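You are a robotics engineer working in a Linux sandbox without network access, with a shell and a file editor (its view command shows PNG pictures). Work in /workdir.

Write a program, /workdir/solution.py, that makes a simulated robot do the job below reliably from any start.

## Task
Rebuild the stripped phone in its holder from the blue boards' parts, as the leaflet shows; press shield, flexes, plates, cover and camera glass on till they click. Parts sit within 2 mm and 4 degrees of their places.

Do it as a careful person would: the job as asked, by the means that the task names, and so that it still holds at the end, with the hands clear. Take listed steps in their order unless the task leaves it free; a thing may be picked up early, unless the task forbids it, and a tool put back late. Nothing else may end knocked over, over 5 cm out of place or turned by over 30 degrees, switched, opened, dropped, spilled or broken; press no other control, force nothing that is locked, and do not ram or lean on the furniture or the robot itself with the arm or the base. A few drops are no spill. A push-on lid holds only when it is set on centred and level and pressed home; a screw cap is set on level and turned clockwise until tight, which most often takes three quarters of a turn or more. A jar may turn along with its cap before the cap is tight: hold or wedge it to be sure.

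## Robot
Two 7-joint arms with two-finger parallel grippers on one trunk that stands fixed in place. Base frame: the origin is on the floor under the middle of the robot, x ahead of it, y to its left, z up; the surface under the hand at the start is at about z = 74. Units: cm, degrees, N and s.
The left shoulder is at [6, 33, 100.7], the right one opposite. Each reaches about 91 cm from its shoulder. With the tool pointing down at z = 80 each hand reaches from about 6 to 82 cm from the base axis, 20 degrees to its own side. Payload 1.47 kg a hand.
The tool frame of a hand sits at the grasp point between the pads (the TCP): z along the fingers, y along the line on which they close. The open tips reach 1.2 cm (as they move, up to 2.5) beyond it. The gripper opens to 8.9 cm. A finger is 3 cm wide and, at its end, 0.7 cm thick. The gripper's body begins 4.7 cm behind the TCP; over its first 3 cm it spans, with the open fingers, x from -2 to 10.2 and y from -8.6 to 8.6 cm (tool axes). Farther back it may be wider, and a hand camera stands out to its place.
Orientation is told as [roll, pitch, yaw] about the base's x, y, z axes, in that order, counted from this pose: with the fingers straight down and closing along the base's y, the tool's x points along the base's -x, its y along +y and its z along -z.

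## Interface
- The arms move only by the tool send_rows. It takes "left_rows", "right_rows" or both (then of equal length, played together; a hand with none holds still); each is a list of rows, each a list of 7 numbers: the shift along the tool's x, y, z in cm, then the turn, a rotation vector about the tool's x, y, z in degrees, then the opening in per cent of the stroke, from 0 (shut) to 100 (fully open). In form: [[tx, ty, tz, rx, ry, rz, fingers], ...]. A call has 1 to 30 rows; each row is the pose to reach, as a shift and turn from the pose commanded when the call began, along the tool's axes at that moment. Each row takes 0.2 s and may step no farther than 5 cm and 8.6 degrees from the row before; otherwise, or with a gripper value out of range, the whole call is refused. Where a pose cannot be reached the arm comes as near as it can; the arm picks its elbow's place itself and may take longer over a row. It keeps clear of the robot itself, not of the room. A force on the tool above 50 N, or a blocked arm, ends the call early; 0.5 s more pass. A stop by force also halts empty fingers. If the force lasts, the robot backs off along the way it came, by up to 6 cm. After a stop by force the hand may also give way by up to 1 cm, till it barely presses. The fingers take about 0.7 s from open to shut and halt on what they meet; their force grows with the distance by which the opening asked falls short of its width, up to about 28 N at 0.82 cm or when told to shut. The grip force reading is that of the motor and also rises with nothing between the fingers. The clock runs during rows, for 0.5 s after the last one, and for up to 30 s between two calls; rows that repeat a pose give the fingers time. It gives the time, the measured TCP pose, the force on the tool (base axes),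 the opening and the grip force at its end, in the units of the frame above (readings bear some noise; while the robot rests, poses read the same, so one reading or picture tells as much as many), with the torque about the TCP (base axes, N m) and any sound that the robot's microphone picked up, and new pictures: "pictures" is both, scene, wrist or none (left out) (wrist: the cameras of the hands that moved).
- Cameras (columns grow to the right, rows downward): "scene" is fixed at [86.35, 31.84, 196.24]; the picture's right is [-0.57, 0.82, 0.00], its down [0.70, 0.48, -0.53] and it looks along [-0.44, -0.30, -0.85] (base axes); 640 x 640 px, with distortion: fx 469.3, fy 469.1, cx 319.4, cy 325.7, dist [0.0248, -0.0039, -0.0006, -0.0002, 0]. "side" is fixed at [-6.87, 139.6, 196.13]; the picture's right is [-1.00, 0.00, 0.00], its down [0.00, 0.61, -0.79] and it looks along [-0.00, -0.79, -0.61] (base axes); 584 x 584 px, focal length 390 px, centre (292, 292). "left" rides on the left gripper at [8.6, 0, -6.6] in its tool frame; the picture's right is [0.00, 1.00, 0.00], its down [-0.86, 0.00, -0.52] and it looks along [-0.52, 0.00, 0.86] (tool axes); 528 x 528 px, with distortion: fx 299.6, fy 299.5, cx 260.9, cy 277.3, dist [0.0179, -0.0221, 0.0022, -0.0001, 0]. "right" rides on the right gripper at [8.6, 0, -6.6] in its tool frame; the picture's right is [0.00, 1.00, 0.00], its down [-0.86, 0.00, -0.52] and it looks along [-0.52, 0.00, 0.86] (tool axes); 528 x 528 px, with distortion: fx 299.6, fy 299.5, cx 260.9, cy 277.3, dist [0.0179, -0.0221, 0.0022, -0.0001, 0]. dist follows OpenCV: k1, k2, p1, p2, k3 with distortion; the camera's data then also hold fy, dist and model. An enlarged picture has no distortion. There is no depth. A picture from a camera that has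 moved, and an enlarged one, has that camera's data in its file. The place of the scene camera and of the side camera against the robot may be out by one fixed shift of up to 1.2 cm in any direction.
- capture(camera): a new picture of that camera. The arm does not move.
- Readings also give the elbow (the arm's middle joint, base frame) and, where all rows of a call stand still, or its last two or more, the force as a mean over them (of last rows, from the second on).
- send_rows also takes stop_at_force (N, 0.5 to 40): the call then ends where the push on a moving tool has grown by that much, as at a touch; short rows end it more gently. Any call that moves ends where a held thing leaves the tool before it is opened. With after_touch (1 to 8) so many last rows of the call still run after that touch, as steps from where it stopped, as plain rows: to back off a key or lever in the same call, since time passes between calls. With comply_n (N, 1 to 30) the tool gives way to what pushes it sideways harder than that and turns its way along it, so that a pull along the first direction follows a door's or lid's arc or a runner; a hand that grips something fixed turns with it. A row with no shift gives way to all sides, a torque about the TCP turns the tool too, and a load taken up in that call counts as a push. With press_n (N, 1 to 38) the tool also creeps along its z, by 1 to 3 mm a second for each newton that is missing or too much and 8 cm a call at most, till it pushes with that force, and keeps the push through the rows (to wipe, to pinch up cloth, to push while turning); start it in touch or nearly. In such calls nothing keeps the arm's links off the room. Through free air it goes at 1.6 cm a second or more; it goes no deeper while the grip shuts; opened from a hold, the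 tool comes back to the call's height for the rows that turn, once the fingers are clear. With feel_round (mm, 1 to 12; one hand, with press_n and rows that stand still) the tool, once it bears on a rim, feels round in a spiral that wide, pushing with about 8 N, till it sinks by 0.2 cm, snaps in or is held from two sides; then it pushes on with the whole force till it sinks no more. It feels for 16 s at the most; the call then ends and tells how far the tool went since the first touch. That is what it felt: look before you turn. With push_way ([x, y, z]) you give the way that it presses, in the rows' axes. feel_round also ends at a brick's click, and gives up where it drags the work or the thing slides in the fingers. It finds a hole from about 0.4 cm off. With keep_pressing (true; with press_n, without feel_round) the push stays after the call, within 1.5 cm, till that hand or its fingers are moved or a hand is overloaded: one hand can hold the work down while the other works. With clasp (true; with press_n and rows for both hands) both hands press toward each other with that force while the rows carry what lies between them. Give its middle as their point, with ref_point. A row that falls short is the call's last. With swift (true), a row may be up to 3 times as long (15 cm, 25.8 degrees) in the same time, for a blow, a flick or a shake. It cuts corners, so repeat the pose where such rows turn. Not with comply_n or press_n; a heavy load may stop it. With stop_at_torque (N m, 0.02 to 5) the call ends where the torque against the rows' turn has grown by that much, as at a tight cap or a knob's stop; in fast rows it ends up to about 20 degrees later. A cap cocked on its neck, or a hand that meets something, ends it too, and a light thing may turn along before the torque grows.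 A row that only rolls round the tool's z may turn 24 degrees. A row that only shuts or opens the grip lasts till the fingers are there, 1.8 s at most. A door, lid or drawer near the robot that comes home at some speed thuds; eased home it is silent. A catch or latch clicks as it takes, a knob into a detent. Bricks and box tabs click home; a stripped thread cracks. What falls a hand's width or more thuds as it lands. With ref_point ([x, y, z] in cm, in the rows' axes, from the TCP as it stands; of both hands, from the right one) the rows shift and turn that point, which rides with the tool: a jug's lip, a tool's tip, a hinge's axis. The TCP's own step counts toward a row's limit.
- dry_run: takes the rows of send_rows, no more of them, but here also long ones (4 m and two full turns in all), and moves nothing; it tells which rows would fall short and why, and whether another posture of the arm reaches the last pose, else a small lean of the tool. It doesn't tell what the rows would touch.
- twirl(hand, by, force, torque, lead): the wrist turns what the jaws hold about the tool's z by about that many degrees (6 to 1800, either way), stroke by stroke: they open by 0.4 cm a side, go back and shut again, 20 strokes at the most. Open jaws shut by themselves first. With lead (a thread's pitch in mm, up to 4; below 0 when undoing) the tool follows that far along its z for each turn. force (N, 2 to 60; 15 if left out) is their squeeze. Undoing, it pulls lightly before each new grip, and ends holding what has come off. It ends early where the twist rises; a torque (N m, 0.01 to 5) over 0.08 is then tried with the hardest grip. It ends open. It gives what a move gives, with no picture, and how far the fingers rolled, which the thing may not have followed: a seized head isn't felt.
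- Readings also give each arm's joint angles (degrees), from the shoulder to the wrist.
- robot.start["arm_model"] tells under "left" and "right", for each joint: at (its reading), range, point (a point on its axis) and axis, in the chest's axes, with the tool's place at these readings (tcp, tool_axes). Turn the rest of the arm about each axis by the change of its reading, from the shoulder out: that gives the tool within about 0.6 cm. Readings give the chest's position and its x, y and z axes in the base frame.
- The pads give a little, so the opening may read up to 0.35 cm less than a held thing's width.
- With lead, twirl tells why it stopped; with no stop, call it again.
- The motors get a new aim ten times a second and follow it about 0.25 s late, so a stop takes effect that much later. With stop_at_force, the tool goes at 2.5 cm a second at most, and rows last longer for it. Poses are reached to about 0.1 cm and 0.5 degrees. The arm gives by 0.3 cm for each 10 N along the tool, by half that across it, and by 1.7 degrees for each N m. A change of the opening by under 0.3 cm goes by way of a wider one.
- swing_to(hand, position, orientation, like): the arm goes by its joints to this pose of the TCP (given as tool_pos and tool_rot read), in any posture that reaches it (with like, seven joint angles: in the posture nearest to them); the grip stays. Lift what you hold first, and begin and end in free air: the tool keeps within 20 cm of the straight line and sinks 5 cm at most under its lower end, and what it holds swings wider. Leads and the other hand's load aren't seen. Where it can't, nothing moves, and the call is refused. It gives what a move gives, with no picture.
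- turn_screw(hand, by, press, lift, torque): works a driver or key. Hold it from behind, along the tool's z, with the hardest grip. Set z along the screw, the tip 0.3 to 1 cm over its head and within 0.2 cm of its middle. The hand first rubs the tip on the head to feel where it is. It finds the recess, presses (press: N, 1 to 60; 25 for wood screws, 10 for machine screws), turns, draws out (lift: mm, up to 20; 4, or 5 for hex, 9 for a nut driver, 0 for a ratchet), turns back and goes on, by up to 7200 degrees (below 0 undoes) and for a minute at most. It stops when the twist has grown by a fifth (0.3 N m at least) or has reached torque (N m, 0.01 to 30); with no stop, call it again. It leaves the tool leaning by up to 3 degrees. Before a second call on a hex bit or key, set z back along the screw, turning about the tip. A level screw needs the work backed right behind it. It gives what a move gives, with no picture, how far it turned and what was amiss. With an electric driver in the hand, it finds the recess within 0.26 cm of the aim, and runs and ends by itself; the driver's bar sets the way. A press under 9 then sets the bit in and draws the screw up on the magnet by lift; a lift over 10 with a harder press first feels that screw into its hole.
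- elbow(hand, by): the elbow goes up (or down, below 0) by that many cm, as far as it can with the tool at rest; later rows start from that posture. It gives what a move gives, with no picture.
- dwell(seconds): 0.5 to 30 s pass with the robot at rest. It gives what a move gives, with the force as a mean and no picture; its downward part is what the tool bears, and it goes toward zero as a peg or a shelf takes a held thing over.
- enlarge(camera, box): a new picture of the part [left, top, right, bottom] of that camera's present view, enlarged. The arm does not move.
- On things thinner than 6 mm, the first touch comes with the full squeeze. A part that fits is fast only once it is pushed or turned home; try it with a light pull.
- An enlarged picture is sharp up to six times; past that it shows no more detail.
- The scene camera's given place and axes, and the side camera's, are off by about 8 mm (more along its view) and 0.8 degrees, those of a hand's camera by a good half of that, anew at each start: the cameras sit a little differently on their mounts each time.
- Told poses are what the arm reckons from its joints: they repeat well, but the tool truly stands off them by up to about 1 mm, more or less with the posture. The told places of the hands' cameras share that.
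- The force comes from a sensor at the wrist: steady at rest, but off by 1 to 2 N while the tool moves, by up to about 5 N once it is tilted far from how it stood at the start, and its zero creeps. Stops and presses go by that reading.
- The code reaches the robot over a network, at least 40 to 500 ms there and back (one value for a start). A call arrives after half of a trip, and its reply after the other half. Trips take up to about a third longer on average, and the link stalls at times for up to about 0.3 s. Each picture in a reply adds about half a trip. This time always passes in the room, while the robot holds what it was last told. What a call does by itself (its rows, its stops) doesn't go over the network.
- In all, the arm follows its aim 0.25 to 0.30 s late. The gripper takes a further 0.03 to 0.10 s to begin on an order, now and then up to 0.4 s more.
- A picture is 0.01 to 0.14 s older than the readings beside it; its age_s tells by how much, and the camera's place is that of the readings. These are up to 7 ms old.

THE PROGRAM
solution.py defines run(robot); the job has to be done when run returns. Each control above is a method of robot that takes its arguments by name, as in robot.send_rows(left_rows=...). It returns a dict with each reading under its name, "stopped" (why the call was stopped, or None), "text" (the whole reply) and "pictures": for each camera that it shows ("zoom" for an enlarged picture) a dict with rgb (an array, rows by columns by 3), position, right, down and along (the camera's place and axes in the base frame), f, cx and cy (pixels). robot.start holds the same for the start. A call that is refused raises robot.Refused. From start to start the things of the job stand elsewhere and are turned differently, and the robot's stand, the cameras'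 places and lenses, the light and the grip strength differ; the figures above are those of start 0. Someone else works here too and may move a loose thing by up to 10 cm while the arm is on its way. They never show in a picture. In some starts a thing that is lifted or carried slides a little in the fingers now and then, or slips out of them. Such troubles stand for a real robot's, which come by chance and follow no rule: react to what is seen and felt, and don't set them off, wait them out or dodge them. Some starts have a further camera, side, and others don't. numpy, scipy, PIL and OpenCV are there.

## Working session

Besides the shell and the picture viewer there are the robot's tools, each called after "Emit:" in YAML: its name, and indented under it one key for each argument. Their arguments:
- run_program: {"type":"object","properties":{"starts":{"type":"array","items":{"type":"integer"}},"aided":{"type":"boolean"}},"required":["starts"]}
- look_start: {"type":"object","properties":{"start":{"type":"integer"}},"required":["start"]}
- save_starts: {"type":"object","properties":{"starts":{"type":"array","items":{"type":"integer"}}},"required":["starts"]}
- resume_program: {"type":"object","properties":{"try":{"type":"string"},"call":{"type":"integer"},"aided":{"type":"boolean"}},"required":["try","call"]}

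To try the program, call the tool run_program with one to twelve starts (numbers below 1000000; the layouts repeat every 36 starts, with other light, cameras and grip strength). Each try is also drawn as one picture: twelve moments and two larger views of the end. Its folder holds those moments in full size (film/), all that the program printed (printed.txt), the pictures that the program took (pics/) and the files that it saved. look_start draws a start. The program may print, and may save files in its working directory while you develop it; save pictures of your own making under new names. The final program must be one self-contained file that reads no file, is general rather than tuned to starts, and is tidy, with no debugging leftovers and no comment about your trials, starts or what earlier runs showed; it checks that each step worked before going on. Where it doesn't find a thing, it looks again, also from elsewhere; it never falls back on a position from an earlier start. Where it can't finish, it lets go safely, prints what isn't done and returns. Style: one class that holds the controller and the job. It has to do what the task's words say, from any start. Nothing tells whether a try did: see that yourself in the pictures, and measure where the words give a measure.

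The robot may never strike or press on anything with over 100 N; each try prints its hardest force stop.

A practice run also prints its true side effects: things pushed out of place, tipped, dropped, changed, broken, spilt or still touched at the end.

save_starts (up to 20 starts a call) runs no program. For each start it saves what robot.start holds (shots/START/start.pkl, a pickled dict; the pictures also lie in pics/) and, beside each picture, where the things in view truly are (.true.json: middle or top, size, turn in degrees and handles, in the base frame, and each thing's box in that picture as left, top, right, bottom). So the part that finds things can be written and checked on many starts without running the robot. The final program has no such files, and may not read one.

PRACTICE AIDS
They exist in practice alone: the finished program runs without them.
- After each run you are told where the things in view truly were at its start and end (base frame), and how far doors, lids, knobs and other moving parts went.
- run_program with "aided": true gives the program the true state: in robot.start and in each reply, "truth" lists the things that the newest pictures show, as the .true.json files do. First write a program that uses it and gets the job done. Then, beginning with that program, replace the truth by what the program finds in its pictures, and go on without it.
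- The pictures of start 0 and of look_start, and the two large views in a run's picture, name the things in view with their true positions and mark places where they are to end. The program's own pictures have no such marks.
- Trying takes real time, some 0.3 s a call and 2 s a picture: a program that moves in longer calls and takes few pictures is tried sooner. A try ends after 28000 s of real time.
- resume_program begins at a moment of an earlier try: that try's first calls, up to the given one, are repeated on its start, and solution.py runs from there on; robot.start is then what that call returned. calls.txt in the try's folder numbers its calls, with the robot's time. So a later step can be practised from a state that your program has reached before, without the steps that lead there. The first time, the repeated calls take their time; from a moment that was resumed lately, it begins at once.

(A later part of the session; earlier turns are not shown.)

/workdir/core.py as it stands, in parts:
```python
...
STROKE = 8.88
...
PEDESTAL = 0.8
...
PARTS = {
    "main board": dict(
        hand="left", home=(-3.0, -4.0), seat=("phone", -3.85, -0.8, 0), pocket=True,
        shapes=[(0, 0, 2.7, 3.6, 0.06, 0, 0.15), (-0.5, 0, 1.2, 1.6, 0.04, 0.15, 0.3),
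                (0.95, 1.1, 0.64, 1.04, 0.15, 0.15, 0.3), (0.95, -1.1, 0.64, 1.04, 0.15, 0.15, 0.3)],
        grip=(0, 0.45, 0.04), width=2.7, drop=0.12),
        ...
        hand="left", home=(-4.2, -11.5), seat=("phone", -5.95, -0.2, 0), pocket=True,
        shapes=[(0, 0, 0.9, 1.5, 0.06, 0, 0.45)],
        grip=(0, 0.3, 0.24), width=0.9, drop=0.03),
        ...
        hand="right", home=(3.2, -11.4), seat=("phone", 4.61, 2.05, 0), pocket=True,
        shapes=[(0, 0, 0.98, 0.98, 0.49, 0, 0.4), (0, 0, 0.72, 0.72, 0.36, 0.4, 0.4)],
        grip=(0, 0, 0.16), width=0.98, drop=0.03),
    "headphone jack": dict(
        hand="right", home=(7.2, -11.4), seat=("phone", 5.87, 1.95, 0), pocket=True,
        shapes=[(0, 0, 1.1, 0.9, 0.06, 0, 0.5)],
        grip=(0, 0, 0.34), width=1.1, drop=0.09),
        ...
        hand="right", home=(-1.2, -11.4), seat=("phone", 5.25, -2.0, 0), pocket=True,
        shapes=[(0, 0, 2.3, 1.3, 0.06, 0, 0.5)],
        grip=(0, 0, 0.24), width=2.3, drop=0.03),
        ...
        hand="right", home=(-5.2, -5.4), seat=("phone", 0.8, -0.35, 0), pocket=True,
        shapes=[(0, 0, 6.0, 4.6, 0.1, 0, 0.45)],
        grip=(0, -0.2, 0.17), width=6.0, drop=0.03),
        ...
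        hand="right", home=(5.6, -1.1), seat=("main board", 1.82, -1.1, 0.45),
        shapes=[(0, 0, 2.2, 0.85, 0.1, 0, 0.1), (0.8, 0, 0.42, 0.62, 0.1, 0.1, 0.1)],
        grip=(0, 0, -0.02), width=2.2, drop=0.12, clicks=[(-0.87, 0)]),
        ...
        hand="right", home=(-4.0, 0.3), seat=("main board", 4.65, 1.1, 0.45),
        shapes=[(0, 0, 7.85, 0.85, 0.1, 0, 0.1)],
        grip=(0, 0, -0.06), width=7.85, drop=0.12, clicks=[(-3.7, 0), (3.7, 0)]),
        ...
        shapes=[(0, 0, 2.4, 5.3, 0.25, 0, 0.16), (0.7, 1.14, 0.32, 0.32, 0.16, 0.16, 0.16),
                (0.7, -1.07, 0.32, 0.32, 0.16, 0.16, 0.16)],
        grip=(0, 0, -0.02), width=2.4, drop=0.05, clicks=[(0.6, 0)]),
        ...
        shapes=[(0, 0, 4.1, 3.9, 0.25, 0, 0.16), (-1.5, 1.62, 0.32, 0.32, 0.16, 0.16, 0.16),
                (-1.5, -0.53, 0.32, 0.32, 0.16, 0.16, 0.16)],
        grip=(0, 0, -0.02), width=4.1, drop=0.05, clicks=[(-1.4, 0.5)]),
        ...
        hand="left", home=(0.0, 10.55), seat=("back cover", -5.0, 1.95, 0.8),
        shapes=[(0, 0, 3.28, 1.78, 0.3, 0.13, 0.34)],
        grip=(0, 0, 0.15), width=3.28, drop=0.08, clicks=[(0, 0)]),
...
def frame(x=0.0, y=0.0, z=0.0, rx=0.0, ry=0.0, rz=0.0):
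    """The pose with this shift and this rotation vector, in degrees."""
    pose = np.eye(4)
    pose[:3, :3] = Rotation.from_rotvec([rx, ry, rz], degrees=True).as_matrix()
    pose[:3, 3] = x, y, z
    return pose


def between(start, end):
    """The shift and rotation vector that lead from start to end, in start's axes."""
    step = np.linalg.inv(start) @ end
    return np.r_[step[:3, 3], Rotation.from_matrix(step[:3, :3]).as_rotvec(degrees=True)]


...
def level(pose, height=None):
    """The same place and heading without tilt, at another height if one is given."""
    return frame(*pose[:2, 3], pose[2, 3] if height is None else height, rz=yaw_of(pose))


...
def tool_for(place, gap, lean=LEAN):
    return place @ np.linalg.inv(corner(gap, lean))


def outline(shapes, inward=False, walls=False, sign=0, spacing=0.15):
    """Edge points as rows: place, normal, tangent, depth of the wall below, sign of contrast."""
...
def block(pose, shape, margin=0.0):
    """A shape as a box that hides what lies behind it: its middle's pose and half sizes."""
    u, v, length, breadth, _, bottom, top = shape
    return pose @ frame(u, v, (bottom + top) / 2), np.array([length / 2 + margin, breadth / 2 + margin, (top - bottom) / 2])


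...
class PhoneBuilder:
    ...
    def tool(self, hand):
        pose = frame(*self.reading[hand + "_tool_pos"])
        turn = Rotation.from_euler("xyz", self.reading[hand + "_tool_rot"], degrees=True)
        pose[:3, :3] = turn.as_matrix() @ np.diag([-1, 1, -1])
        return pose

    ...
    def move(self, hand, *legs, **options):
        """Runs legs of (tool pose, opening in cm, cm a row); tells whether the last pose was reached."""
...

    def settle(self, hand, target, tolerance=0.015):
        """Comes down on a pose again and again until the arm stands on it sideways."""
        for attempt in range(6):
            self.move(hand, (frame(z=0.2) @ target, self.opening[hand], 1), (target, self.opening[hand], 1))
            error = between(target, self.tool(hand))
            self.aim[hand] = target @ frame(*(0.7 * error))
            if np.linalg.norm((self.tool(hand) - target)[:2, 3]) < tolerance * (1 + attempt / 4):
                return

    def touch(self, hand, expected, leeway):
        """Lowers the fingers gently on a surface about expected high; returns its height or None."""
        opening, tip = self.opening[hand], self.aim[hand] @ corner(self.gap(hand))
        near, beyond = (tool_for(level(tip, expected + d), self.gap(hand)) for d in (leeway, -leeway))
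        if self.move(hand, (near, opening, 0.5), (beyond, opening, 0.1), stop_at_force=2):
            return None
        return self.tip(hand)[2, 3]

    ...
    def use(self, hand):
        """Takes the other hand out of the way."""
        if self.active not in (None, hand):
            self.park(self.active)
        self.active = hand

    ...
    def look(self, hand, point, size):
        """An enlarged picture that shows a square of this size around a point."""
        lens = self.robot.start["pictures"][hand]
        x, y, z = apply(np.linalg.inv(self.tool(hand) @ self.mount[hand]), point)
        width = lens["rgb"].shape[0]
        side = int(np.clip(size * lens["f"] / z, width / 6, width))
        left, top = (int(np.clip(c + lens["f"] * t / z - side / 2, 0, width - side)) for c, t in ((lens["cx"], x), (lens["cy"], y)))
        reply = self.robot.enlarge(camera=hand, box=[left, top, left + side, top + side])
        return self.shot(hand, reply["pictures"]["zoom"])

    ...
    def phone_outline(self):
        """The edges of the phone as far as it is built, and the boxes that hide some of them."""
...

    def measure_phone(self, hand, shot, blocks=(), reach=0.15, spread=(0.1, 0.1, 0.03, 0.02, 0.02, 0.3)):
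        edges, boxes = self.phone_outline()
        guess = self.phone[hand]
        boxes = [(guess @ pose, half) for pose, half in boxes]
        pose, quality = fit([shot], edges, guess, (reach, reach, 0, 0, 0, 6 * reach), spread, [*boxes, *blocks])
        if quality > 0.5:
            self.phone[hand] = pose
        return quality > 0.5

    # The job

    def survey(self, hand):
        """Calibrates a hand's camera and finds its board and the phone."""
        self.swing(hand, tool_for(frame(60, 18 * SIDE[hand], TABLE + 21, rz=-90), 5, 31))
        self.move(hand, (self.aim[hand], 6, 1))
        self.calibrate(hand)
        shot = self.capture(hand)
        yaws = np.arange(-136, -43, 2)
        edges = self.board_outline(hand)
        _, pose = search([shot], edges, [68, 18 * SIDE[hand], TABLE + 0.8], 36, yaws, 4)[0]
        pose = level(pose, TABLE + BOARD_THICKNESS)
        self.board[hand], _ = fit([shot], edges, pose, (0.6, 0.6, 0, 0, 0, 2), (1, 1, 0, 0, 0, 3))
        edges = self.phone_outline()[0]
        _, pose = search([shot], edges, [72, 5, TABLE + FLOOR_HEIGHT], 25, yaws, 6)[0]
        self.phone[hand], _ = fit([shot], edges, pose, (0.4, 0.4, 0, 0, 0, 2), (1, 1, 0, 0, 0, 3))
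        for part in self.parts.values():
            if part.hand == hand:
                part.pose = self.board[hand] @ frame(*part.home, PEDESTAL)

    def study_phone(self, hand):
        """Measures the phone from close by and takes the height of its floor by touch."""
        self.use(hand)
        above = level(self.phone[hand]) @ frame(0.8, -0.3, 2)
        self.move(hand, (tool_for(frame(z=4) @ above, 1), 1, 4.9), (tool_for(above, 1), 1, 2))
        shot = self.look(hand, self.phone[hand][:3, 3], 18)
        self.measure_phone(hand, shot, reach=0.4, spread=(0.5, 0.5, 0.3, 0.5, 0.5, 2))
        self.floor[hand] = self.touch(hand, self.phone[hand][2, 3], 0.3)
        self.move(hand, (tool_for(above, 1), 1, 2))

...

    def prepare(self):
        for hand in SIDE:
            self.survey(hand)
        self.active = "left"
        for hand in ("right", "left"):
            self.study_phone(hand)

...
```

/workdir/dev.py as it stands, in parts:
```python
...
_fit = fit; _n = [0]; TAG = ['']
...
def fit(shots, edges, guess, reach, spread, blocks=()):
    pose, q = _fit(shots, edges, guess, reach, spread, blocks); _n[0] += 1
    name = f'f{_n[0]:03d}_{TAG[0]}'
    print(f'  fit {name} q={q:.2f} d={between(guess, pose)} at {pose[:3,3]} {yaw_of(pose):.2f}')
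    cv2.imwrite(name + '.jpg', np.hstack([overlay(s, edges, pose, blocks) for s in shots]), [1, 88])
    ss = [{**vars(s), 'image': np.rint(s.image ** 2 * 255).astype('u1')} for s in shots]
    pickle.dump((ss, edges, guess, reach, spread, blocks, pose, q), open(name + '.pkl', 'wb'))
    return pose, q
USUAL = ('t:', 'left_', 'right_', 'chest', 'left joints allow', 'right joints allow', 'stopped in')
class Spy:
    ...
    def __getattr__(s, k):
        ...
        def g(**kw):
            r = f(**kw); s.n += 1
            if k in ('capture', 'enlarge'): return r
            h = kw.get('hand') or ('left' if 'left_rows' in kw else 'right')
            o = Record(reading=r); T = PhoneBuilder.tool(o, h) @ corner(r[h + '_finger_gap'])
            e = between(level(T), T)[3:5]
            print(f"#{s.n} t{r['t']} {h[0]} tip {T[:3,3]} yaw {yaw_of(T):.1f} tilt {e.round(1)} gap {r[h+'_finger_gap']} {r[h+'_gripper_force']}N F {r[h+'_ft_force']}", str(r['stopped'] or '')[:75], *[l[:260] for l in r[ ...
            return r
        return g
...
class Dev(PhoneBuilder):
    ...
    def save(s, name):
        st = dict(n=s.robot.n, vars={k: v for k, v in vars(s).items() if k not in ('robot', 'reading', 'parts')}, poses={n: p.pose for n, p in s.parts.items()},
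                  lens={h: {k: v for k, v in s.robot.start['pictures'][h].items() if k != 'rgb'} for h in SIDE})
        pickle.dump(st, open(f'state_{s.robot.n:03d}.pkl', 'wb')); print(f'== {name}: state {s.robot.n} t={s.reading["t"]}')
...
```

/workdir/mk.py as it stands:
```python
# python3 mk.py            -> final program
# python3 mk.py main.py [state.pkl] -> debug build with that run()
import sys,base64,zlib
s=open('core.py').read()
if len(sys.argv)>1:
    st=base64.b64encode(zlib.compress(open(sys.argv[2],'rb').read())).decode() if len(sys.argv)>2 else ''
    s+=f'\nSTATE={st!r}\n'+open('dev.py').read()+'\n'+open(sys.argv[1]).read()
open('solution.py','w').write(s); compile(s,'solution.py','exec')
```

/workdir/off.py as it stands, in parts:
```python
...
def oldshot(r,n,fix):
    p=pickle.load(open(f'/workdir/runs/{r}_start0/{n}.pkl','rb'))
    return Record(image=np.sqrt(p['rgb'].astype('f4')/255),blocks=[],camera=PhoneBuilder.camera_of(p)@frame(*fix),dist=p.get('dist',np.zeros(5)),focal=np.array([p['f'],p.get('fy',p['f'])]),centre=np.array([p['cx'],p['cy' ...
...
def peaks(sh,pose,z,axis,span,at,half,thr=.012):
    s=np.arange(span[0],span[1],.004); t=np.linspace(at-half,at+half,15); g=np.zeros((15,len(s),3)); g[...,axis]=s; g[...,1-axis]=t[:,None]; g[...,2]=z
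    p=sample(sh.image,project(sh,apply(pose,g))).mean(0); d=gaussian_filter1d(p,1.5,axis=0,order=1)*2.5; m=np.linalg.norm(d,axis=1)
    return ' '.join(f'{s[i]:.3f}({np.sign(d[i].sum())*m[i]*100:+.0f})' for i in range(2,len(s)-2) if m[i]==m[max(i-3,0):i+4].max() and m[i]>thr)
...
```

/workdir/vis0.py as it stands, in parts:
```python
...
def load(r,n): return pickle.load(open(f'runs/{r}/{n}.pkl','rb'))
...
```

View /workdir/tmp/a.png

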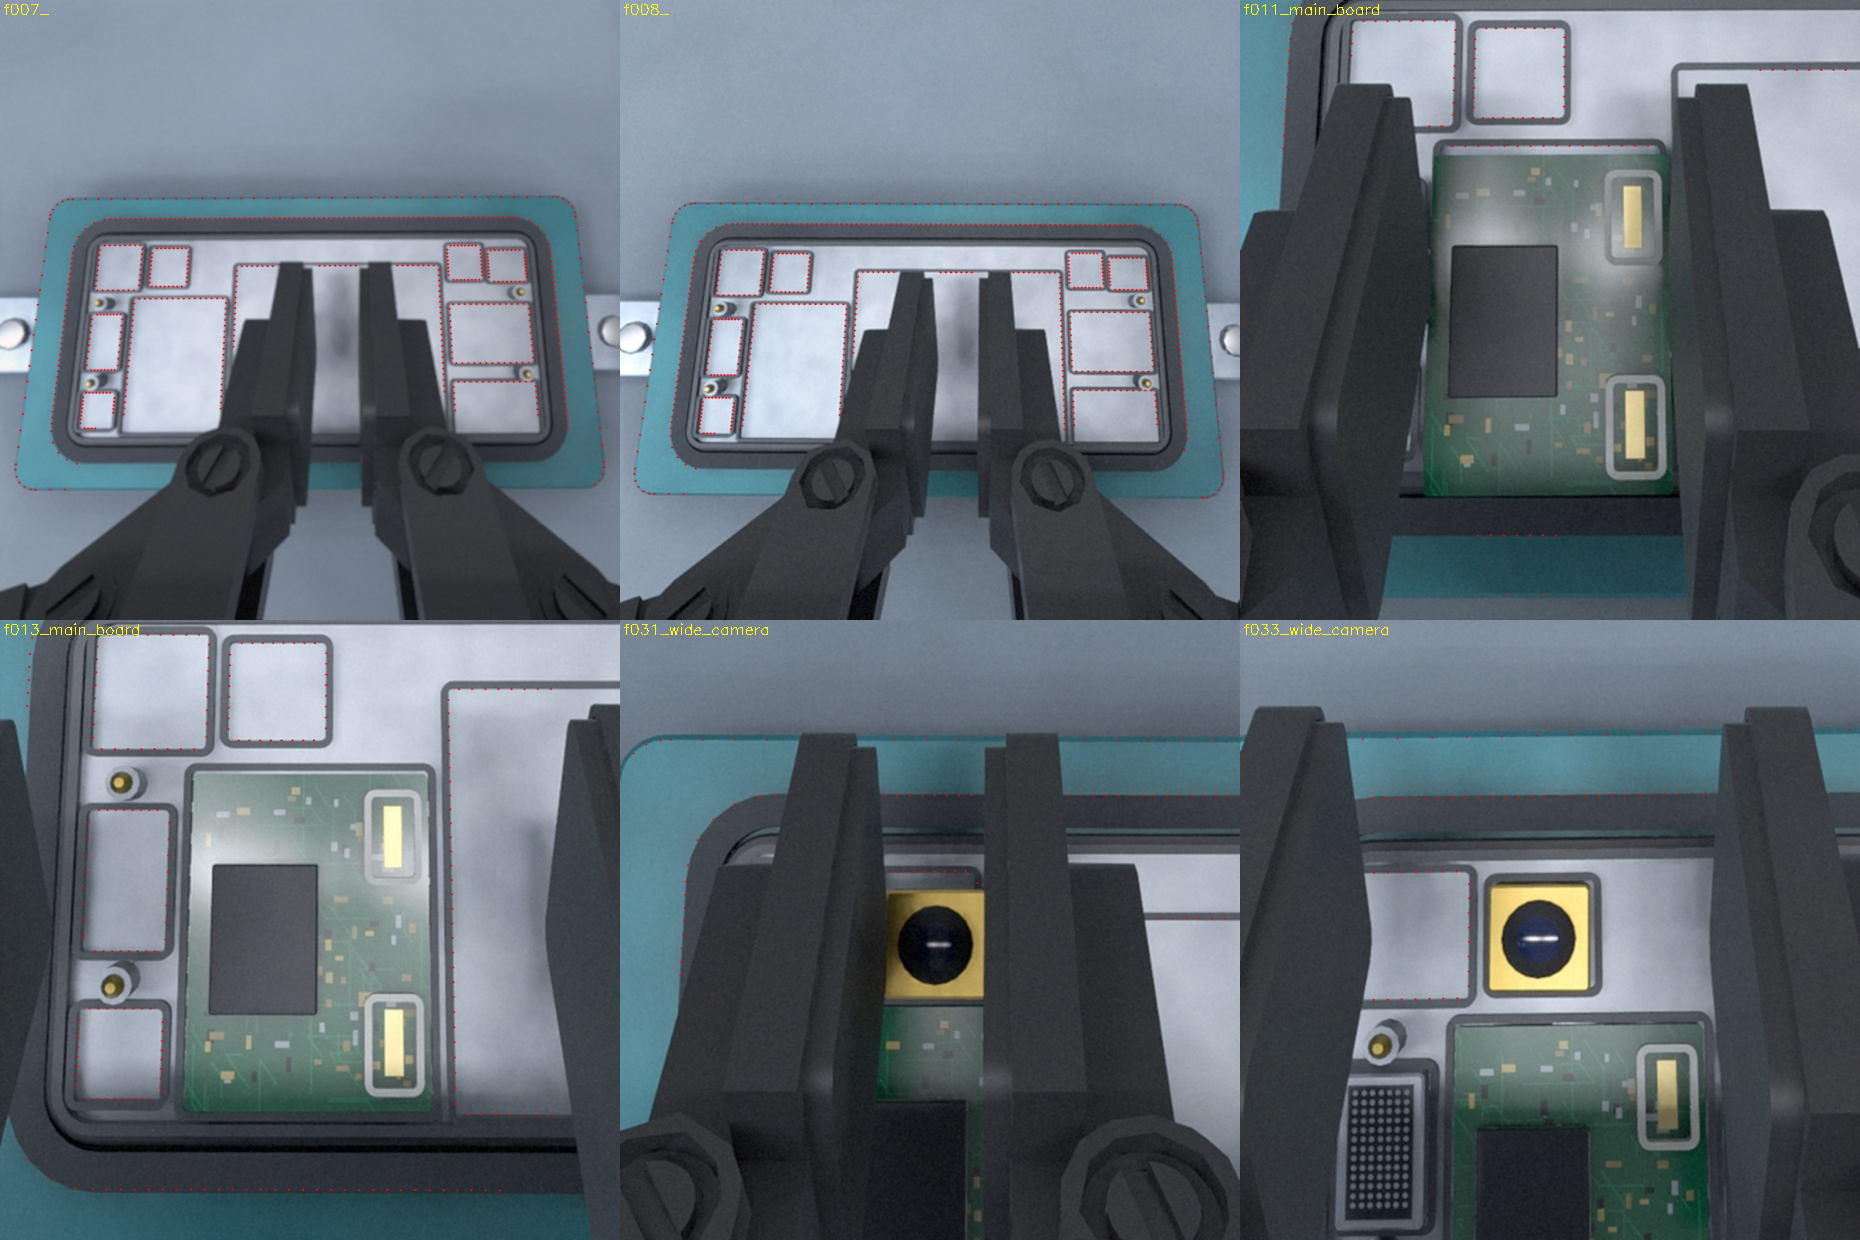

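```bash
cd /workdir && grep -E '^(0|x|z\.2|z1|big) ' runs/013_start0/printed.txt | cut -c1-110; python3 -c "
import json
d=json.load(open('shots/0/pics/000_scene.json')); print({k:d[k] for k in ('right','down')})"
```

```text
0 [0. 0. 0. 0. 0. 0.] -> [-0.05  0.    0.01  0.14 -0.2  -0.16] [46.6, 46.1, -24.7, 92.2, -49.1, 8.8, 81.7]
x [0.04 0.   0.   0.   0.   0.  ] -> [-0.03  0.01 -0.06  0.07 -0.1  -0.03] [46.5, 46.1, -24.6, 92.2, -48.8, 8.
x [0.08 0.   0.   0.   0.   0.  ] -> [ 0.12 -0.03 -0.03  0.07 -0.1  -0.03] [46.2, 46.3, -24.3, 91.9, -48.6, 8.
x [0.12 0.   0.   0.   0.   0.  ] -> [ 0.11 -0.03 -0.02  0.07 -0.1  -0.03] [46.2, 46.3, -24.4, 91.9, -48.6, 8.
x [0.16 0.   0.   0.   0.   0.  ] -> [ 0.11 -0.03 -0.02  0.07 -0.1  -0.03] [46.2, 46.3, -24.4, 91.9, -48.6, 8.
x [0.2 0.  0.  0.  0.  0. ] -> [ 0.18  0.03 -0.07  0.07 -0.1  -0.03] [46.1, 46.4, -24.2, 91.6, -48.5, 8.9, 80.
z.2 [ 0.03 -0.05 -0.05 -0.39  0.25  0.33] -> [ 0.02 -0.04 -0.03 -0.21  0.3   0.49] [45.6, 45.9, -23.6, 92.1, -
z.2 [ 0.02  0.05  0.    0.35  0.25 -0.4 ] -> [ 0.05  0.07  0.05  0.5   0.2  -0.31] [45.9, 46.0, -23.8, 91.9, -
z.2 [ 0.07 -0.09  0.02 -0.26  0.29  0.03] -> [ 0.09 -0.11  0.07 -0.21  0.4   0.19] [45.5, 45.8, -23.4, 92.0, -
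z.2 [-0.04 -0.02 -0.05 -0.3   0.14  0.12] -> [ 0.   -0.01 -0.07 -0.29  0.4   0.12] [45.8, 46.0, -23.6, 92.0, -
z.2 [ 0.02 -0.02  0.05  0.38  0.15  0.12] -> [ 0.   -0.02  0.1   0.5   0.2   0.19] [45.8, 45.8, -23.8, 92.3, -
z.2 [ 0.04 -0.02 -0.04  0.18  0.02 -0.15] -> [ 0.07 -0.08 -0.05 -0.   -0.   -0.4 ] [46.5, 46.2, -24.6, 92.0, -
z.2 [-0.    0.08  0.04 -0.11  0.06 -0.14] -> [-0.01  0.05  0.04 -0.   -0.   -0.4 ] [46.6, 46.1, -24.5, 92.0, -
z.2 [ 0.02 -0.03 -0.01  0.31 -0.22  0.1 ] -> [ 0.01  0.    0.03  0.35 -0.4   0.25] [46.9, 46.2, -25.3, 92.4, -
z1 [-0.07  0.09  0.04  0.26 -0.02 -0.21] -> [-0.08  0.05  0.06 -0.   -0.   -0.2 ] [45.7, 45.7, -23.4, 92.0, -5
z1 [ 0.06  0.08 -0.02  0.03 -0.05  0.34] -> [ 0.07  0.09  0.    0.   -0.    0.2 ] [45.3, 46.0, -23.1, 91.7, -5
z1 [-0.09  0.05  0.01 -0.38  0.18 -0.39] -> [-0.11  0.06 -0.03 -0.28  0.4  -0.28] [45.2, 45.7, -22.6, 91.8, -4
z1 [ 0.05  0.    0.04 -0.35  0.27 -0.35] -> [ 0.08 -0.04  0.16 -0.28  0.3  -0.28] [45.0, 45.6, -22.5, 91.7, -4
z1 [-0.03 -0.01  0.05  0.05 -0.19 -0.21] -> [-0.08 -0.02  0.03 -0.   -0.   -0.2 ] [45.9, 45.8, -23.7, 92.1, -5
z1 [ 0.08 -0.05 -0.04 -0.17  0.07  0.04] -> [ 0.07  0.01  0.03 -0.   -0.1  -0.2 ] [45.7, 46.0, -23.6, 91.7, -4
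z1 [ 0.06  0.01 -0.02 -0.07  0.25  0.1 ] -> [ 0.05  0.06  0.01 -0.21  0.2  -0.01] [45.4, 45.9, -23.1, 91.7, -4
z1 [ 0.09 -0.03  0.01  0.08  0.28 -0.28] -> [ 0.14 -0.06  0.03  0.07  0.2  -0.23] [45.2, 45.9, -23.0, 91.6, -4
big [-0.02  0.08 -0.05  0.26 -0.07  0.26] -> [-0.02  0.13 -0.1   0.21 -0.2   0.31] [46.2, 46.2, -24.3, 92.0, -
big [-0.1  -0.03 -0.04  0.12 -0.18  0.16] -> [-0.01 -0.13 -0.06  0.14  0.1   0.24] [45.7, 45.9, -23.9, 92.3, -
big [ 0.09 -0.07  0.04 -0.35 -0.1  -0.06] -> [ 0.12 -0.1  -0.04 -0.35  0.1   0.05] [45.6, 46.0, -23.5, 91.7, -
big [-0.    0.1   0.03 -0.15 -0.18  0.29] -> [-0.02  0.08 -0.05 -0.14 -0.3   0.46] [46.3, 46.1, -24.4, 92.1, -
big [ 0.08  0.   -0.02  0.4  -0.15 -0.25] -> [ 0.06 -0.01 -0.08  0.5   0.1  -0.21] [45.7, 46.1, -23.7, 91.9, -
big [0.08 0.06 0.02 0.37 0.34 0.2 ] -> [ 0.1   0.07 -0.09  0.21  0.5   0.21] [44.9, 45.9, -22.6, 91.7, -48.5, 
big [ 0.07 -0.05 -0.04  0.14  0.17 -0.27] -> [ 0.05 -0.08 -0.09  0.35  0.1  -0.25] [45.8, 46.1, -23.8, 92.0, -
big [-0.02  0.08  0.01  0.06 -0.24  0.02] -> [ 0.07  0.01  0.02  0.   -0.5   0.2 ] [46.8, 46.3, -25.2, 92.1, -
{'right': [-0.5694, 0.822, 0.0], 'down': [0.696, 0.4821, -0.5321]}
```

```bash
cd /workdir && cp core.py core_v1.py && python3 - <<'E'
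import json,glob,collections,numpy as np
z=collections.defaultdict(list)
for s in range(36):
    for f in glob.glob(f'shots/{s}/pics/*.true.json'):
        for t in json.load(open(f))['things']:
            if 'foot_top_z' in t: z[t['name']].append(t['foot_top_z'][0])
for k,v in z.items(): print(k,len(v),min(v),max(v))
exec(open('off.py').read())
import pickle
fix=np.load('tmp/fix_left.npy'); print(fix)
sh=oldshot('007','glass_topz',fix)
g=frame(64.981,17.186,75.3,rz=-83.2)@frame(0,10.55)
p,q=_fit([sh],outline(PARTS['camera glass']['shapes']),g,(.5,.5,0,0,0,3),(1,1,0,0,0,3)); print(between(g,p),q)
print(peaks(sh,p,.34,0,(-1.8,1.8),0.0,.03)); print(peaks(sh,p,.34,1,(-1,1),-0.75,.03)); print(peaks(sh,p,.34,1,(-1,1),0.75,.03))
E
```

```text
green main board 144 75.3 75.3
blue dock board 144 75.3 75.3
ear speaker 140 75.3 75.3
front camera 132 75.3 75.3
main camera 144 75.3 75.3
wide camera 136 75.3 75.3
speaker box 144 75.3 75.3
coin motor 144 75.3 75.3
headphone jack 144 75.3 75.3
slim battery 144 75.3 75.3
charging coil 144 75.3 75.3
chip shield 144 75.1 75.1
long flex 144 75.0 75.0
battery flex 144 75.0 75.0
board cover plate 144 75.3 75.3
dock cover plate 144 75.3 75.3
purple back cover 12 75.3 75.3
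camera glass 8 75.3 75.3
selfie camera 4 75.3 75.3
[ 0.599 -0.147  0.348  0.018 -0.344 -0.008 -0.049 -0.032  0.021  0.095  0.012  0.039]Traceback (most recent call last):
  File "<stdin>", line 11, in <module>
  File "<string>", line 10, in oldshot
TypeError: frame() takes from 0 to 6 positional arguments but 12 were given
```

```bash
cd /workdir && python3 - <<'E'
exec(open('off.py').read())
fix=np.load('tmp/fix_left.npy')[:6]
sh=oldshot('007','glass_topz',fix)
g=frame(64.981,17.186,75.3,rz=-83.2)@frame(0,10.55)
p,q=_fit([sh],outline(PARTS['camera glass']['shapes']),g,(1,1,0,0,0,3),(1,1,0,0,0,3)); print(between(g,p),q)
print(peaks(sh,p,.34,0,(-1.8,1.8),0.1,.03)); print(peaks(sh,p,.34,1,(-1,1),-0.75,.03)); print(peaks(sh,p,.34,1,(-1,1),0.75,.03))
sh=oldshot('007','bplate_topz',fix)
g=frame(64.981,17.186,75.3,rz=-83.2)@frame(-2.2,3)
p,q=_fit([sh],outline(PARTS['board plate']['shapes']),g,(1,1,0,0,0,3),(1,1,0,0,0,3)); print(between(g,p),q)
print(peaks(sh,p,.16,0,(-2.2,2.2),1.0,.1)); print(peaks(sh,p,.16,0,(-2.2,2.2),0.2,.1));print(peaks(sh,p,.16,1,(-2.2,2.2),.7,.1)); print(peaks(sh,p,.16,0,(-2.2,2.2),1.62,.02));print(peaks(sh,p,.16,1,(-2.2,2.2),-1.5,.02))
sh=oldshot('007','dplate_topz',fix)
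g=frame(64.981,17.186,75.3,rz=-83.2)@frame(3.6,4)
p,q=_fit([sh],outline(PARTS['dock plate']['shapes']),g,(1,1,0,0,0,3),(1,1,0,0,0,3)); print(between(g,p),q)
print(peaks(sh,p,.16,0,(-1.4,1.4),1.14,.02)); print(peaks(sh,p,.16,1,(-2.8,2.8),.7,.02));print(peaks(sh,p,.16,1,(-2.8,2.8),-.25,.1))
E
grep -il selfie shots/*/pics/*.true.json; python3 - <<'E'
import json,glob,collections
for s in range(36):
    n=set()
    for f in glob.glob(f'/workdir/shots/{s}/pics/*.true.json'):
        n|={t['name'] for t in json.load(open(f))['things']}
    if s==0: base=n; print(sorted(n))
    elif n!=base: print(s,'+',n-base,'-',base-n)
E
```

```text
[-0.178  0.02   0.     0.     0.    -0.094] 0.8596491228070176
-1.584(+20) -1.252(+7) -1.184(-6) -0.380(-1) -0.332(-2) -0.292(-2) -0.260(+12) -0.188(-18) -0.136(-3) -0.088(-7) -0.060(-6) 0.056(-1) 0.128(-2) 0.204(+1) 0.232(-2) 0.256(+2) 0.296(+37) 0.372(-27) 0.568(-8) 0.660(+2) 0.724(+9) 0.772(+3) 0.828(+3) 0.876(+2) 0.900(+3) 0.984(+1) 1.100(+13) 1.168(-15) 1.620(+17) 1.640(-17) 1.672(-5) 1.772(+1)
-0.916(-4) -0.888(+23) -0.836(+2) -0.804(+2) -0.768(+2) -0.724(+1) -0.684(+1) -0.124(-1) -0.068(-2) -0.052(-2) -0.016(-2) 0.028(-2) 0.092(-2) 0.116(-2) 0.152(-1) 0.192(-2) 0.248(-1) 0.284(-2) 0.324(-1) 0.404(-1) 0.448(+18) 0.516(-22) 0.720(-1) 0.784(-1) 0.828(+34) 0.848(-21) 0.884(-9) 0.928(+2) 0.984(+1)
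-0.916(-5) -0.880(+32) -0.840(+1) -0.676(-2) -0.516(-16) -0.456(+37) -0.384(-30) -0.324(-1) -0.284(+1) -0.256(+1) -0.200(-8) -0.152(+3) -0.124(+2) -0.024(-1) 0.040(+2) 0.176(+6) 0.356(+29) 0.428(-35) 0.496(+2) 0.760(+1) 0.836(+31) 0.888(-9) 0.920(+3) 0.964(+2)
[-0.159  0.066  0.     0.     0.    -0.004] 0.7133333333333334
-2.028(+7) 1.464(+13) 1.572(-13) 2.032(-13)
-2.024(+8) -0.280(+17) -0.172(-16) 2.032(-12)
-1.956(-5) -1.932(+7) -1.464(+9) -1.352(-9) -0.212(+12) -0.100(-12) 0.564(+13) 0.676(-12) 1.340(+12) 1.452(-12) 1.920(-8) 1.948(+5)
-2.052(-6) -2.028(+7) -1.660(-22) -1.636(+11) -1.344(+16) 2.028(-12) 2.056(+5) 2.092(+1)
-1.960(-8) -1.936(+10) -0.688(-19) -0.556(+1) -0.368(+20) -0.212(-1) -0.188(+1) 1.464(-14) 1.788(+16) 1.916(-8) 1.944(+7)
[-0.14   0.085  0.     0.     0.     0.109] 1.0
-1.200(-11) -1.176(+12) 0.044(+17) 0.208(-18) 0.544(-9) 0.572(+2) 0.636(+1) 0.692(+2) 0.820(-10) 0.852(+17) 1.176(-13) 1.200(+9) 1.284(+1) 1.348(+1)
-2.652(-17) -2.624(+11) -2.000(-1) -1.232(-6) -1.180(+3) -0.908(+5) -0.252(-1) 0.232(-1) 0.980(-6) 1.092(-1) 1.236(-1) 1.300(+6) 2.624(-11) 2.652(+15)
-2.652(-16) -2.628(+11) -2.116(+14) -1.952(-15) -0.312(+20) -0.148(-21) 0.816(+18) 0.980(-18) 1.944(+16) 2.112(-15) 2.628(-10) 2.652(+14)
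shots/29/pics/000_left.true.json
shots/29/pics/000_right.true.json
shots/29/pics/000_scene.true.json
shots/29/pics/000_side.true.json
['battery flex', 'blue dock board', 'board cover plate', 'charging coil', 'chip shield', 'coin motor', 'dock cover plate', 'ear speaker', 'front camera', 'green main board', 'headphone jack', 'long flex', 'main camera', 'slim battery', 'speaker box', 'wide camera']
4 + {'purple back cover'} - {'front camera'}
21 + {'camera glass', 'purple back cover'} - {'wide camera', 'front camera'}
29 + {'camera glass', 'purple back cover', 'selfie camera'} - {'wide camera', 'front camera', 'ear speaker'}
```

```bash
cd /workdir && python3 - <<'E'
s=open('core.py').read()
def rep(a,b,c=1):
    global s
    assert s.count(a)>=1,a
    s=s.replace(a,b) if c==0 else s.replace(a,b,c)
rep("shapes=[(0, 0, 0.9, 1.5, 0.06, 0, 0.45)],","shapes=[(0, 0, 0.9, 1.5, 0.06, 0, 0.45), (0, 0, 0.7, 1.3, 0, 0.45, 0.45)],")
rep("shapes=[(0, 0, 0.98, 0.98, 0.49, 0, 0.4), (0, 0, 0.72, 0.72, 0.36, 0.4, 0.4)],\n        grip=(0, 0, 0.16), width=0.98","shapes=[(0, 0, 1.0, 1.0, 0.5, 0, 0.4), (0, 0, 0.71, 0.71, 0.355, 0.4, 0.4)],\n        grip=(0, 0, 0.16), width=1.0")
rep("shapes=[(0, 0, 1.1, 0.9, 0.06, 0, 0.5)],","shapes=[(0, 0, 1.1, 0.9, 0.06, 0, 0.5), (0.395, 0, 0.19, 0.8, 0, 0.5, 0.5)],")
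rep("shapes=[(0, 0, 2.3, 1.3, 0.06, 0, 0.5)],","shapes=[(0, 0, 2.3, 1.3, 0.06, 0, 0.5), (0, 0, 2.1, 1.1, 0, 0.5, 0.5),\n                (-0.36, 0, 1.22, 0.87, 0.33, 0.5, 0.5), (0.735, 0, 0.38, 0.38, 0.19, 0.5, 0.5)],")
rep("shapes=[(0, 0, 6.0, 4.6, 0.1, 0, 0.45)],","shapes=[(0, 0, 6.0, 4.6, 0.1, 0, 0.45), (-2.72, 0, 0.54, 4.56, 0, 0.45, 0.45),\n                (0.85, -0.93, 3.56, 2.4, 0.2, 0.45, 0.45)],")
rep("(0.8, 0, 0.42, 0.62, 0.1, 0.1, 0.1)],","(0.8, 0, 0.42, 0.62, 0.1, 0.1, 0.1),\n                (-0.87, 0, 0.45, 0.85, 0.05, 0.1, 0.1)],")
rep("shapes=[(0, 0, 7.85, 0.85, 0.1, 0, 0.1)],","shapes=[(0, 0, 7.85, 0.85, 0.1, 0, 0.1), (-3.69, 0, 0.46, 0.85, 0.05, 0.1, 0.1),\n                (3.69, 0, 0.46, 0.85, 0.05, 0.1, 0.1)],")
rep("shapes=[(0, 0, 3.28, 1.78, 0.3, 0.13, 0.34)],","shapes=[(0, 0, 3.28, 1.78, 0.3, 0.13, 0.34), (-0.73, 0, 1.06, 1.06, 0.53, 0.34, 0.34),\n                (0.73, 0, 0.88, 0.88, 0.44, 0.34, 0.34)],")
rep("(0.7, -1.07, 0.32, 0.32, 0.16, 0.16, 0.16)],","(0.7, -1.07, 0.32, 0.32, 0.16, 0.16, 0.16), (-0.36, 2.03, 0.98, 0.165, 0, 0.16, 0.16),\n                (-0.36, -2.03, 0.98, 0.165, 0, 0.16, 0.16)],")
rep("(-1.5, -0.53, 0.32, 0.32, 0.16, 0.16, 0.16)],","(-1.5, -0.53, 0.32, 0.32, 0.16, 0.16, 0.16), (0.38, 1.4, 2.38, 0.11, 0, 0.16, 0.16),\n                (0.38, -1.41, 2.38, 0.11, 0, 0.16, 0.16)],")
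a=s.index("    def settle("); b=s.index("    def touch(")
s=s[:a]+s[b:]
rep("side = int(np.clip(size * lens","side = int(np.clip(max(size, 8) * lens")
a=s.index("    def measure_phone("); b=s.index("    # The job")
s=s[:a]+'''    def measure_phone(self, hand, blocks=(), reach=0.15, spread=(0.1, 0.1, 0.05, 0.1, 0.1, 0.2)):
        edges, boxes = self.phone_outline()
        guess = self.phone[hand]
        boxes = [(guess @ pose, half) for pose, half in boxes]
        shot = self.look(hand, guess[:3, 3], 17)
        pose, quality = fit([shot], edges, guess, (reach, reach, 0, 0, 0, 4 * reach), spread, [*boxes, *blocks])
        return pose if quality > 0.5 else None

'''+s[b:]
a=s.index("    def study_phone("); b=s.index("    def prepare(")
s=s[:a]+'''    def study(self, hand):
        """Takes the heights of a hand's board and of the phone's floor by touch, and measures the phone."""
        self.use(hand)
        self.travel(hand, tool_for(self.board[hand] @ frame(0, -9 if hand == "right" else -8, 3), 1), 1)
        self.board[hand][2, 3] = self.touch(hand, self.board[hand][2, 3], 0.3)
        self.travel(hand, tool_for(level(self.phone[hand]) @ frame(0.8, -0.3, 2), 1), 1)
        self.phone[hand] = self.measure_phone(hand, reach=0.4, spread=(0.5, 0.5, 0.3, 0.5, 0.5, 2))
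        self.floor[hand] = self.touch(hand, self.phone[hand][2, 3], 0.3)
        self.lift(hand, 2)
        for part in self.parts.values():
            if part.hand == hand:
                part.pose = self.board[hand] @ frame(*part.home, PEDESTAL)

    def seat_of(self, part):
        """The part's place in the phone's frame."""
        return self.fitted[part.seat[0]] @ frame(*part.seat[1:])

    def goal(self, part, phone):
        seat = self.seat_of(part)
        return level(phone @ seat, self.floor[part.hand] + seat[2, 3])

    def lift(self, hand, height, opening=None, pace=0.6):
        self.move(hand, (frame(z=height) @ self.aim[hand], self.opening[hand] if opening is None else opening, pace))

    def travel(self, hand, target, opening, pace=4.9):
        """Goes over to a tool pose that is clear of everything, by way of the greater height."""
        here = self.aim[hand] = self.tool(hand)
        self.move(hand, (frame(z=max(target[2, 3] + 0.3 - here[2, 3], 0)) @ here, self.opening[hand], 2),
                  (frame(z=0.3) @ target, opening, pace), (target, opening, 0.3))
        self.aim[hand] = self.tool(hand)

    def pick(self, part):
        """Measures a part where it lies and lifts it; returns its pose in the tool's frame."""
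        hand, width = part.hand, part.width
        wide = min(width + 0.8, STROKE)
        self.travel(hand, tool_for(level(part.pose @ frame(*part.grip), part.pose[2, 3] + 1.6), width), wide)
        shot = self.look(hand, part.pose[:3, 3], max(part.shapes[0][2:4]) + 2)
        part.pose, quality = fit([shot], outline(part.shapes), part.pose, (0.5, 0.5, 0, 0, 0, 4), (1, 1, 0, 0, 0, 5))
        target = tool_for(part.pose @ frame(*part.grip), width)
        squeeze = width - 0.3
        self.move(hand, (frame(z=1) @ target, wide, 1), (target, wide, 0.35), (target, wide, 1))
        self.move(hand, (target, squeeze, 1))
        held = np.linalg.inv(self.tool(hand)) @ part.pose
        self.move(hand, (frame(z=0.6) @ target, squeeze, 0.3), (frame(z=1.8) @ target, squeeze, 1))
        return held

    def place(self, part, held):
        hand, squeeze = part.hand, self.opening[part.hand]
        hover = 1.0 - part.shapes[0][5] - 0.6 * self.seat_of(part)[2, 3]
        self.travel(hand, frame(z=hover) @ self.goal(part, self.phone[hand]) @ np.linalg.inv(held), squeeze, 3)
        shot = self.look(hand, (self.tool(hand) @ held)[:3, 3], max(part.shapes[0][2:4]) + 2)
        pose, quality = fit([shot], outline(part.shapes), shot.tool @ held, (0.15, 0.3, 0, 0, 0, 0), (0.1, 0.3, 0, 0, 0, 0.3))
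        held = np.linalg.inv(shot.tool) @ pose
        phone = self.measure_phone(hand, [block(pose, part.shapes[0], 0.05)])
        goal = self.goal(part, phone)
        target = frame(z=part.drop) @ goal @ np.linalg.inv(held)
        self.move(hand, (frame(z=0.35) @ target, squeeze, 0.3))
        self.report("above", part, goal, held)
        self.move(hand, (target, squeeze, 0.12), *[(target, squeeze, 1)] * 3)
        self.report("down", part, goal, held)
        ajar = part.width + 0.15
        self.move(hand, (target, ajar, 1))
        self.move(hand, (frame(z=1.2) @ target, ajar, 0.6), (frame(z=1.6) @ target, min(ajar + 2, STROKE), 1))

    def report(self, tag, part, goal, held):
        print("   ", tag, between(goal, self.tool(part.hand) @ held))

    def inspect(self, part):
        hand = part.hand
        seat = self.seat_of(part)
        phone = self.measure_phone(hand)
        shot = self.look(hand, (phone @ seat)[:3, 3], max(part.shapes[0][2:4]) + 2)
        pose, quality = fit([shot], outline(part.shapes), phone @ seat, (0.3, 0.3, 0, 0, 0, 4), (0.2, 0.2, 0, 0, 0, 3))
        self.fitted[part.name] = level(np.linalg.inv(phone) @ pose, seat[2, 3])
        part.pose = level(pose, self.floor[hand] + seat[2, 3])
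        return between(phone @ seat, pose)

    def fit_part(self, part):
        self.use(part.hand)
        self.place(part, self.pick(part))
        self.inspect(part)

'''+s[b:]
rep("            self.study_phone(hand)","            self.study(hand)")
rep('''        for part in self.parts.values():
            if part.hand == hand:
                part.pose = self.board[hand] @ frame(*part.home, PEDESTAL)

    def study(''','''
    def study(''')
open('core.py','w').write(s)
d=open('dev.py').read()
d=d.replace("""*[l[:260] for l in r['text'].split('\\n') if l and not l.startswith(USUAL)])""","""*[l[:260] for l in r['text'].split('\\n') if l and not l.strip().startswith(USUAL) and 'joints allow' not in l])""")
open('dev.py','w').write(d)
E
cat > m1.py <<'E'
OFF={'main board':(0.1,0),'dock board':(0,0.12),'front camera':(0.15,0),'ear speaker':(0,-0.2),'wide camera':(-0.1,-0.1),'coin motor':(0,-0.15),'speaker box':(0.2,0),'battery':(0.15,0.0)}
TOP={'main board':(-0.5,0,.3),'dock board':(0.77,0,.45),'front camera':(0,0,.5),'ear speaker':(0,0,.45),'wide camera':(0,0,.75),'main camera':(0,0,.75),'coin motor':(-.2,0,.4),'headphone jack':(0,0,.5),'speaker box':(0,0,.5),'battery':(0,0,.45)}
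class X(Dev):
    def goal(s,part,phone): return super().goal(part,phone)@frame(*OFF.get(part.name,(0,0)))
    def feel(s,part):
        h=part.hand; p=part.pose@frame(*TOP[part.name])
        s.travel(h,tool_for(frame(z=.9)@p,0),0); z=s.touch(h,p[2,3],.3); print('HEIGHT',part.name,None if z is None else round(z-p[2,3],3)); s.lift(h,1.4)
def run(robot):
    b=X(robot); b.prepare()
    for n in list(PARTS)[:10]:
        b.fit_part(b.parts[n]); b.feel(b.parts[n])
    b.save('end')
E
python3 mk.py m1.py
```

```text
(no output)
```

Emit:
run_program:
  starts: [0]

```text
start 0: the program ran to its end; ended at 271 s after 195 calls; force stops 0; side effects: none; picture: runs/014_start0/film.png
truly, at the start (base frame, cm): green main board middle [60.7, 19.8, 75.5], turned -83.0 degrees; blue dock board middle [62.3, -21.3, 75.5], turned -78.0 degrees; ear speaker middle [53.1, 20.0, 75.5], turned -83.0 degrees; front camera middle [53.6, 15.9, 75.6], turned -83.0 degrees; main camera middle [54.1, 11.7, 75.7], turned -83.0 degrees; wide camera middle [58.0, 12.2, 75.7], turned -83.0 degrees; speaker box middle [63.4, -26.6, 75.6], turned -78.0 degrees; coin motor middle [64.2, -30.9, 75.5], turned -78.0 degrees; headphone jack middle [65.1, -34.8, 75.6], turned -78.0 degrees; slim battery middle [68.4, -21.4, 75.5], turned -78.0 degrees; charging coil middle [69.8, -31.5, 75.4], turned -78.0 degrees; chip shield middle [62.2, 13.9, 75.3], turned -83.0 degrees; long flex middle [74.2, -21.4, 75.2], turned -78.0 degrees; battery flex middle [74.8, -31.1, 75.2], turned -78.0 degrees; board cover plate middle [67.7, 19.8, 75.4], turned -83.0 degrees; dock cover plate middle [69.4, 14.2, 75.4], turned -83.0 degrees
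truly, at the end (base frame, cm): green main board middle [73.7, 2.0, 75.9], turned -92.0 degrees; blue dock board middle [74.5, -6.8, 75.9], turned -90.0 degrees; ear speaker middle [74.3, 4.4, 75.9], turned -90.0 degrees; front camera middle [72.4, 4.4, 75.9], turned -90.0 degrees; main camera middle [54.3, 11.6, 75.7], turned -103.0 degrees; wide camera middle [76.5, 2.7, 76.0], turned -90.0 degrees; speaker box middle [72.5, -6.9, 76.0], turned -89.0 degrees; headphone jack middle [76.5, -7.4, 75.9], turned -91.0 degrees; slim battery middle [74.2, -2.4, 75.9], turned -90.0 degrees; charging coil middle [69.8, -31.5, 75.4], turned -78.0 degrees; chip shield middle [62.2, 13.9, 75.3], turned -83.0 degrees; long flex middle [74.2, -21.4, 75.2], turned -78.0 degrees; battery flex middle [74.8, -31.1, 75.2], turned -78.0 degrees; board cover plate middle [67.7, 19.8, 75.4], turned -83.0 degrees; dock cover plate middle [69.4, 14.2, 75.4], turned -83.0 degrees; purple back cover middle [83.1, -23.7, 75.8], turned -78.0 degrees
ox [ 0.124 -0.024  0.     0.     0.     1.774]
#176 t246.2 r tip [72.462 -6.957 77.124] yaw -88.0 tilt [-0.2  0.2] gap 0.0 22.3N F [0.4, 0.2, -0.4] 
#177 t248.3 r tip [72.422 -6.882 76.314] yaw -88.2 tilt [-0.2  0.1] gap 0.0 22.7N F [0.1, 0.0, 0.4] stopped in row 7 (right hand): the force on the tool changed by as much as 
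HEIGHT speaker box 0.142
#178 t249.6 r tip [72.422 -6.938 77.724] yaw -88.1 tilt [-0.2  0.2] gap 0.0 22.3N F [0.3, 0.6, -0.5] 
== battery: state 178 t=249.6
#179 t251.6 r tip [ 68.05  -21.536  77.023] yaw -78.2 tilt [ 0.2 -0.1] gap 6.8 0.1N F [0.2, 0.2, -0.2] 
  fit f054_battery q=0.88 d=[ 0.093 -0.027  0.     0.     0.    -0.156] at [ 68.405 -21.508  75.297] -78.26
#181 t253.7 r tip [ 68.061 -21.529  75.603] yaw -78.3 tilt [ 0.2 -0.2] gap 6.8 0.0N F [0.6, 0.0, -0.2] 
#182 t254.9 r tip [ 68.179 -21.499  75.472] yaw -78.2 tilt [ 0.2 -0.1] gap 6.0 6.6N F [0.6, 0.1, 0.0] 
#183 t256.4 r tip [ 68.219 -21.5    77.352] yaw -78.3 tilt [ 0.2 -0.1] gap 6.0 6.5N F [0.4, 0.0, -0.3] 
#184 t259.0 r tip [73.868 -2.4   76.741] yaw -90.1 tilt [ 0.  -0.2] gap 6.0 6.9N F [0.2, 0.2, -0.8] 
  fit f055_battery q=0.90 d=[-0.009 -0.007  0.     0.    -0.    -0.095] at [74.079 -2.447 76.565] -90.23
  fit f056_battery q=0.96 d=[ 0.031 -0.026  0.004  0.008 -0.001  0.004] at [74.446 -1.52  75.609] -90.00
#187 t260.8 r tip [73.888 -2.379 76.191] yaw -90.0 tilt [ 0.  -0.2] gap 6.0 6.4N F [0.4, 0.2, -0.5] 
    above [-0.044  0.003  0.343 -0.2   -0.071 -0.128]
#188 t262.7 r tip [73.932 -2.374 75.982] yaw -90.1 tilt [ 0.1 -0.1] gap 6.0 6.4N F [-0.1, -0.3, 2.0] 
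    down [-0.05   0.048  0.134 -0.1    0.07  -0.186]
#189 t264.1 r tip [73.842 -2.347 75.972] yaw -89.5 tilt [0.1 0.2] gap 6.2 0.8N F [0.1, 1.2, 0.8] 
#190 t265.9 r tip [73.485 -2.43  77.943] yaw -89.5 tilt [0. 0.] gap 8.16 0.1N F [0.4, 0.0, -0.3] 
  fit f057_battery q=0.84 d=[ 0.027  0.01   0.034 -0.    -0.009  0.03 ] at [74.481 -1.516 75.639] -89.98
  fit f058_battery q=0.74 d=[0.094 0.088 0.    0.    0.    0.038] at [74.22  -2.41  75.642] -89.94
RESULT battery [0.094 0.088 0.    0.    0.    0.038]
#193 t268.0 r tip [74.232 -2.435 76.986] yaw -90.2 tilt [ 0.  -0.1] gap 0.0 21.1N F [0.6, 0.1, -0.5] 
#194 t270.0 r tip [74.232 -2.381 76.126] yaw -90.1 tilt [ 0. -0.] gap 0.0 22.4N F [0.0, 0.1, 0.2] stopped in row 7 (right hand): the force on the tool changed by as much as 
HEIGHT battery 0.004
#195 t271.3 r tip [74.212 -2.372 77.516] yaw -90.2 tilt [0. 0.] gap 0.0 20.9N F [0.4, 0.2, -0.4] 
== end: state 195 t=271.3
```

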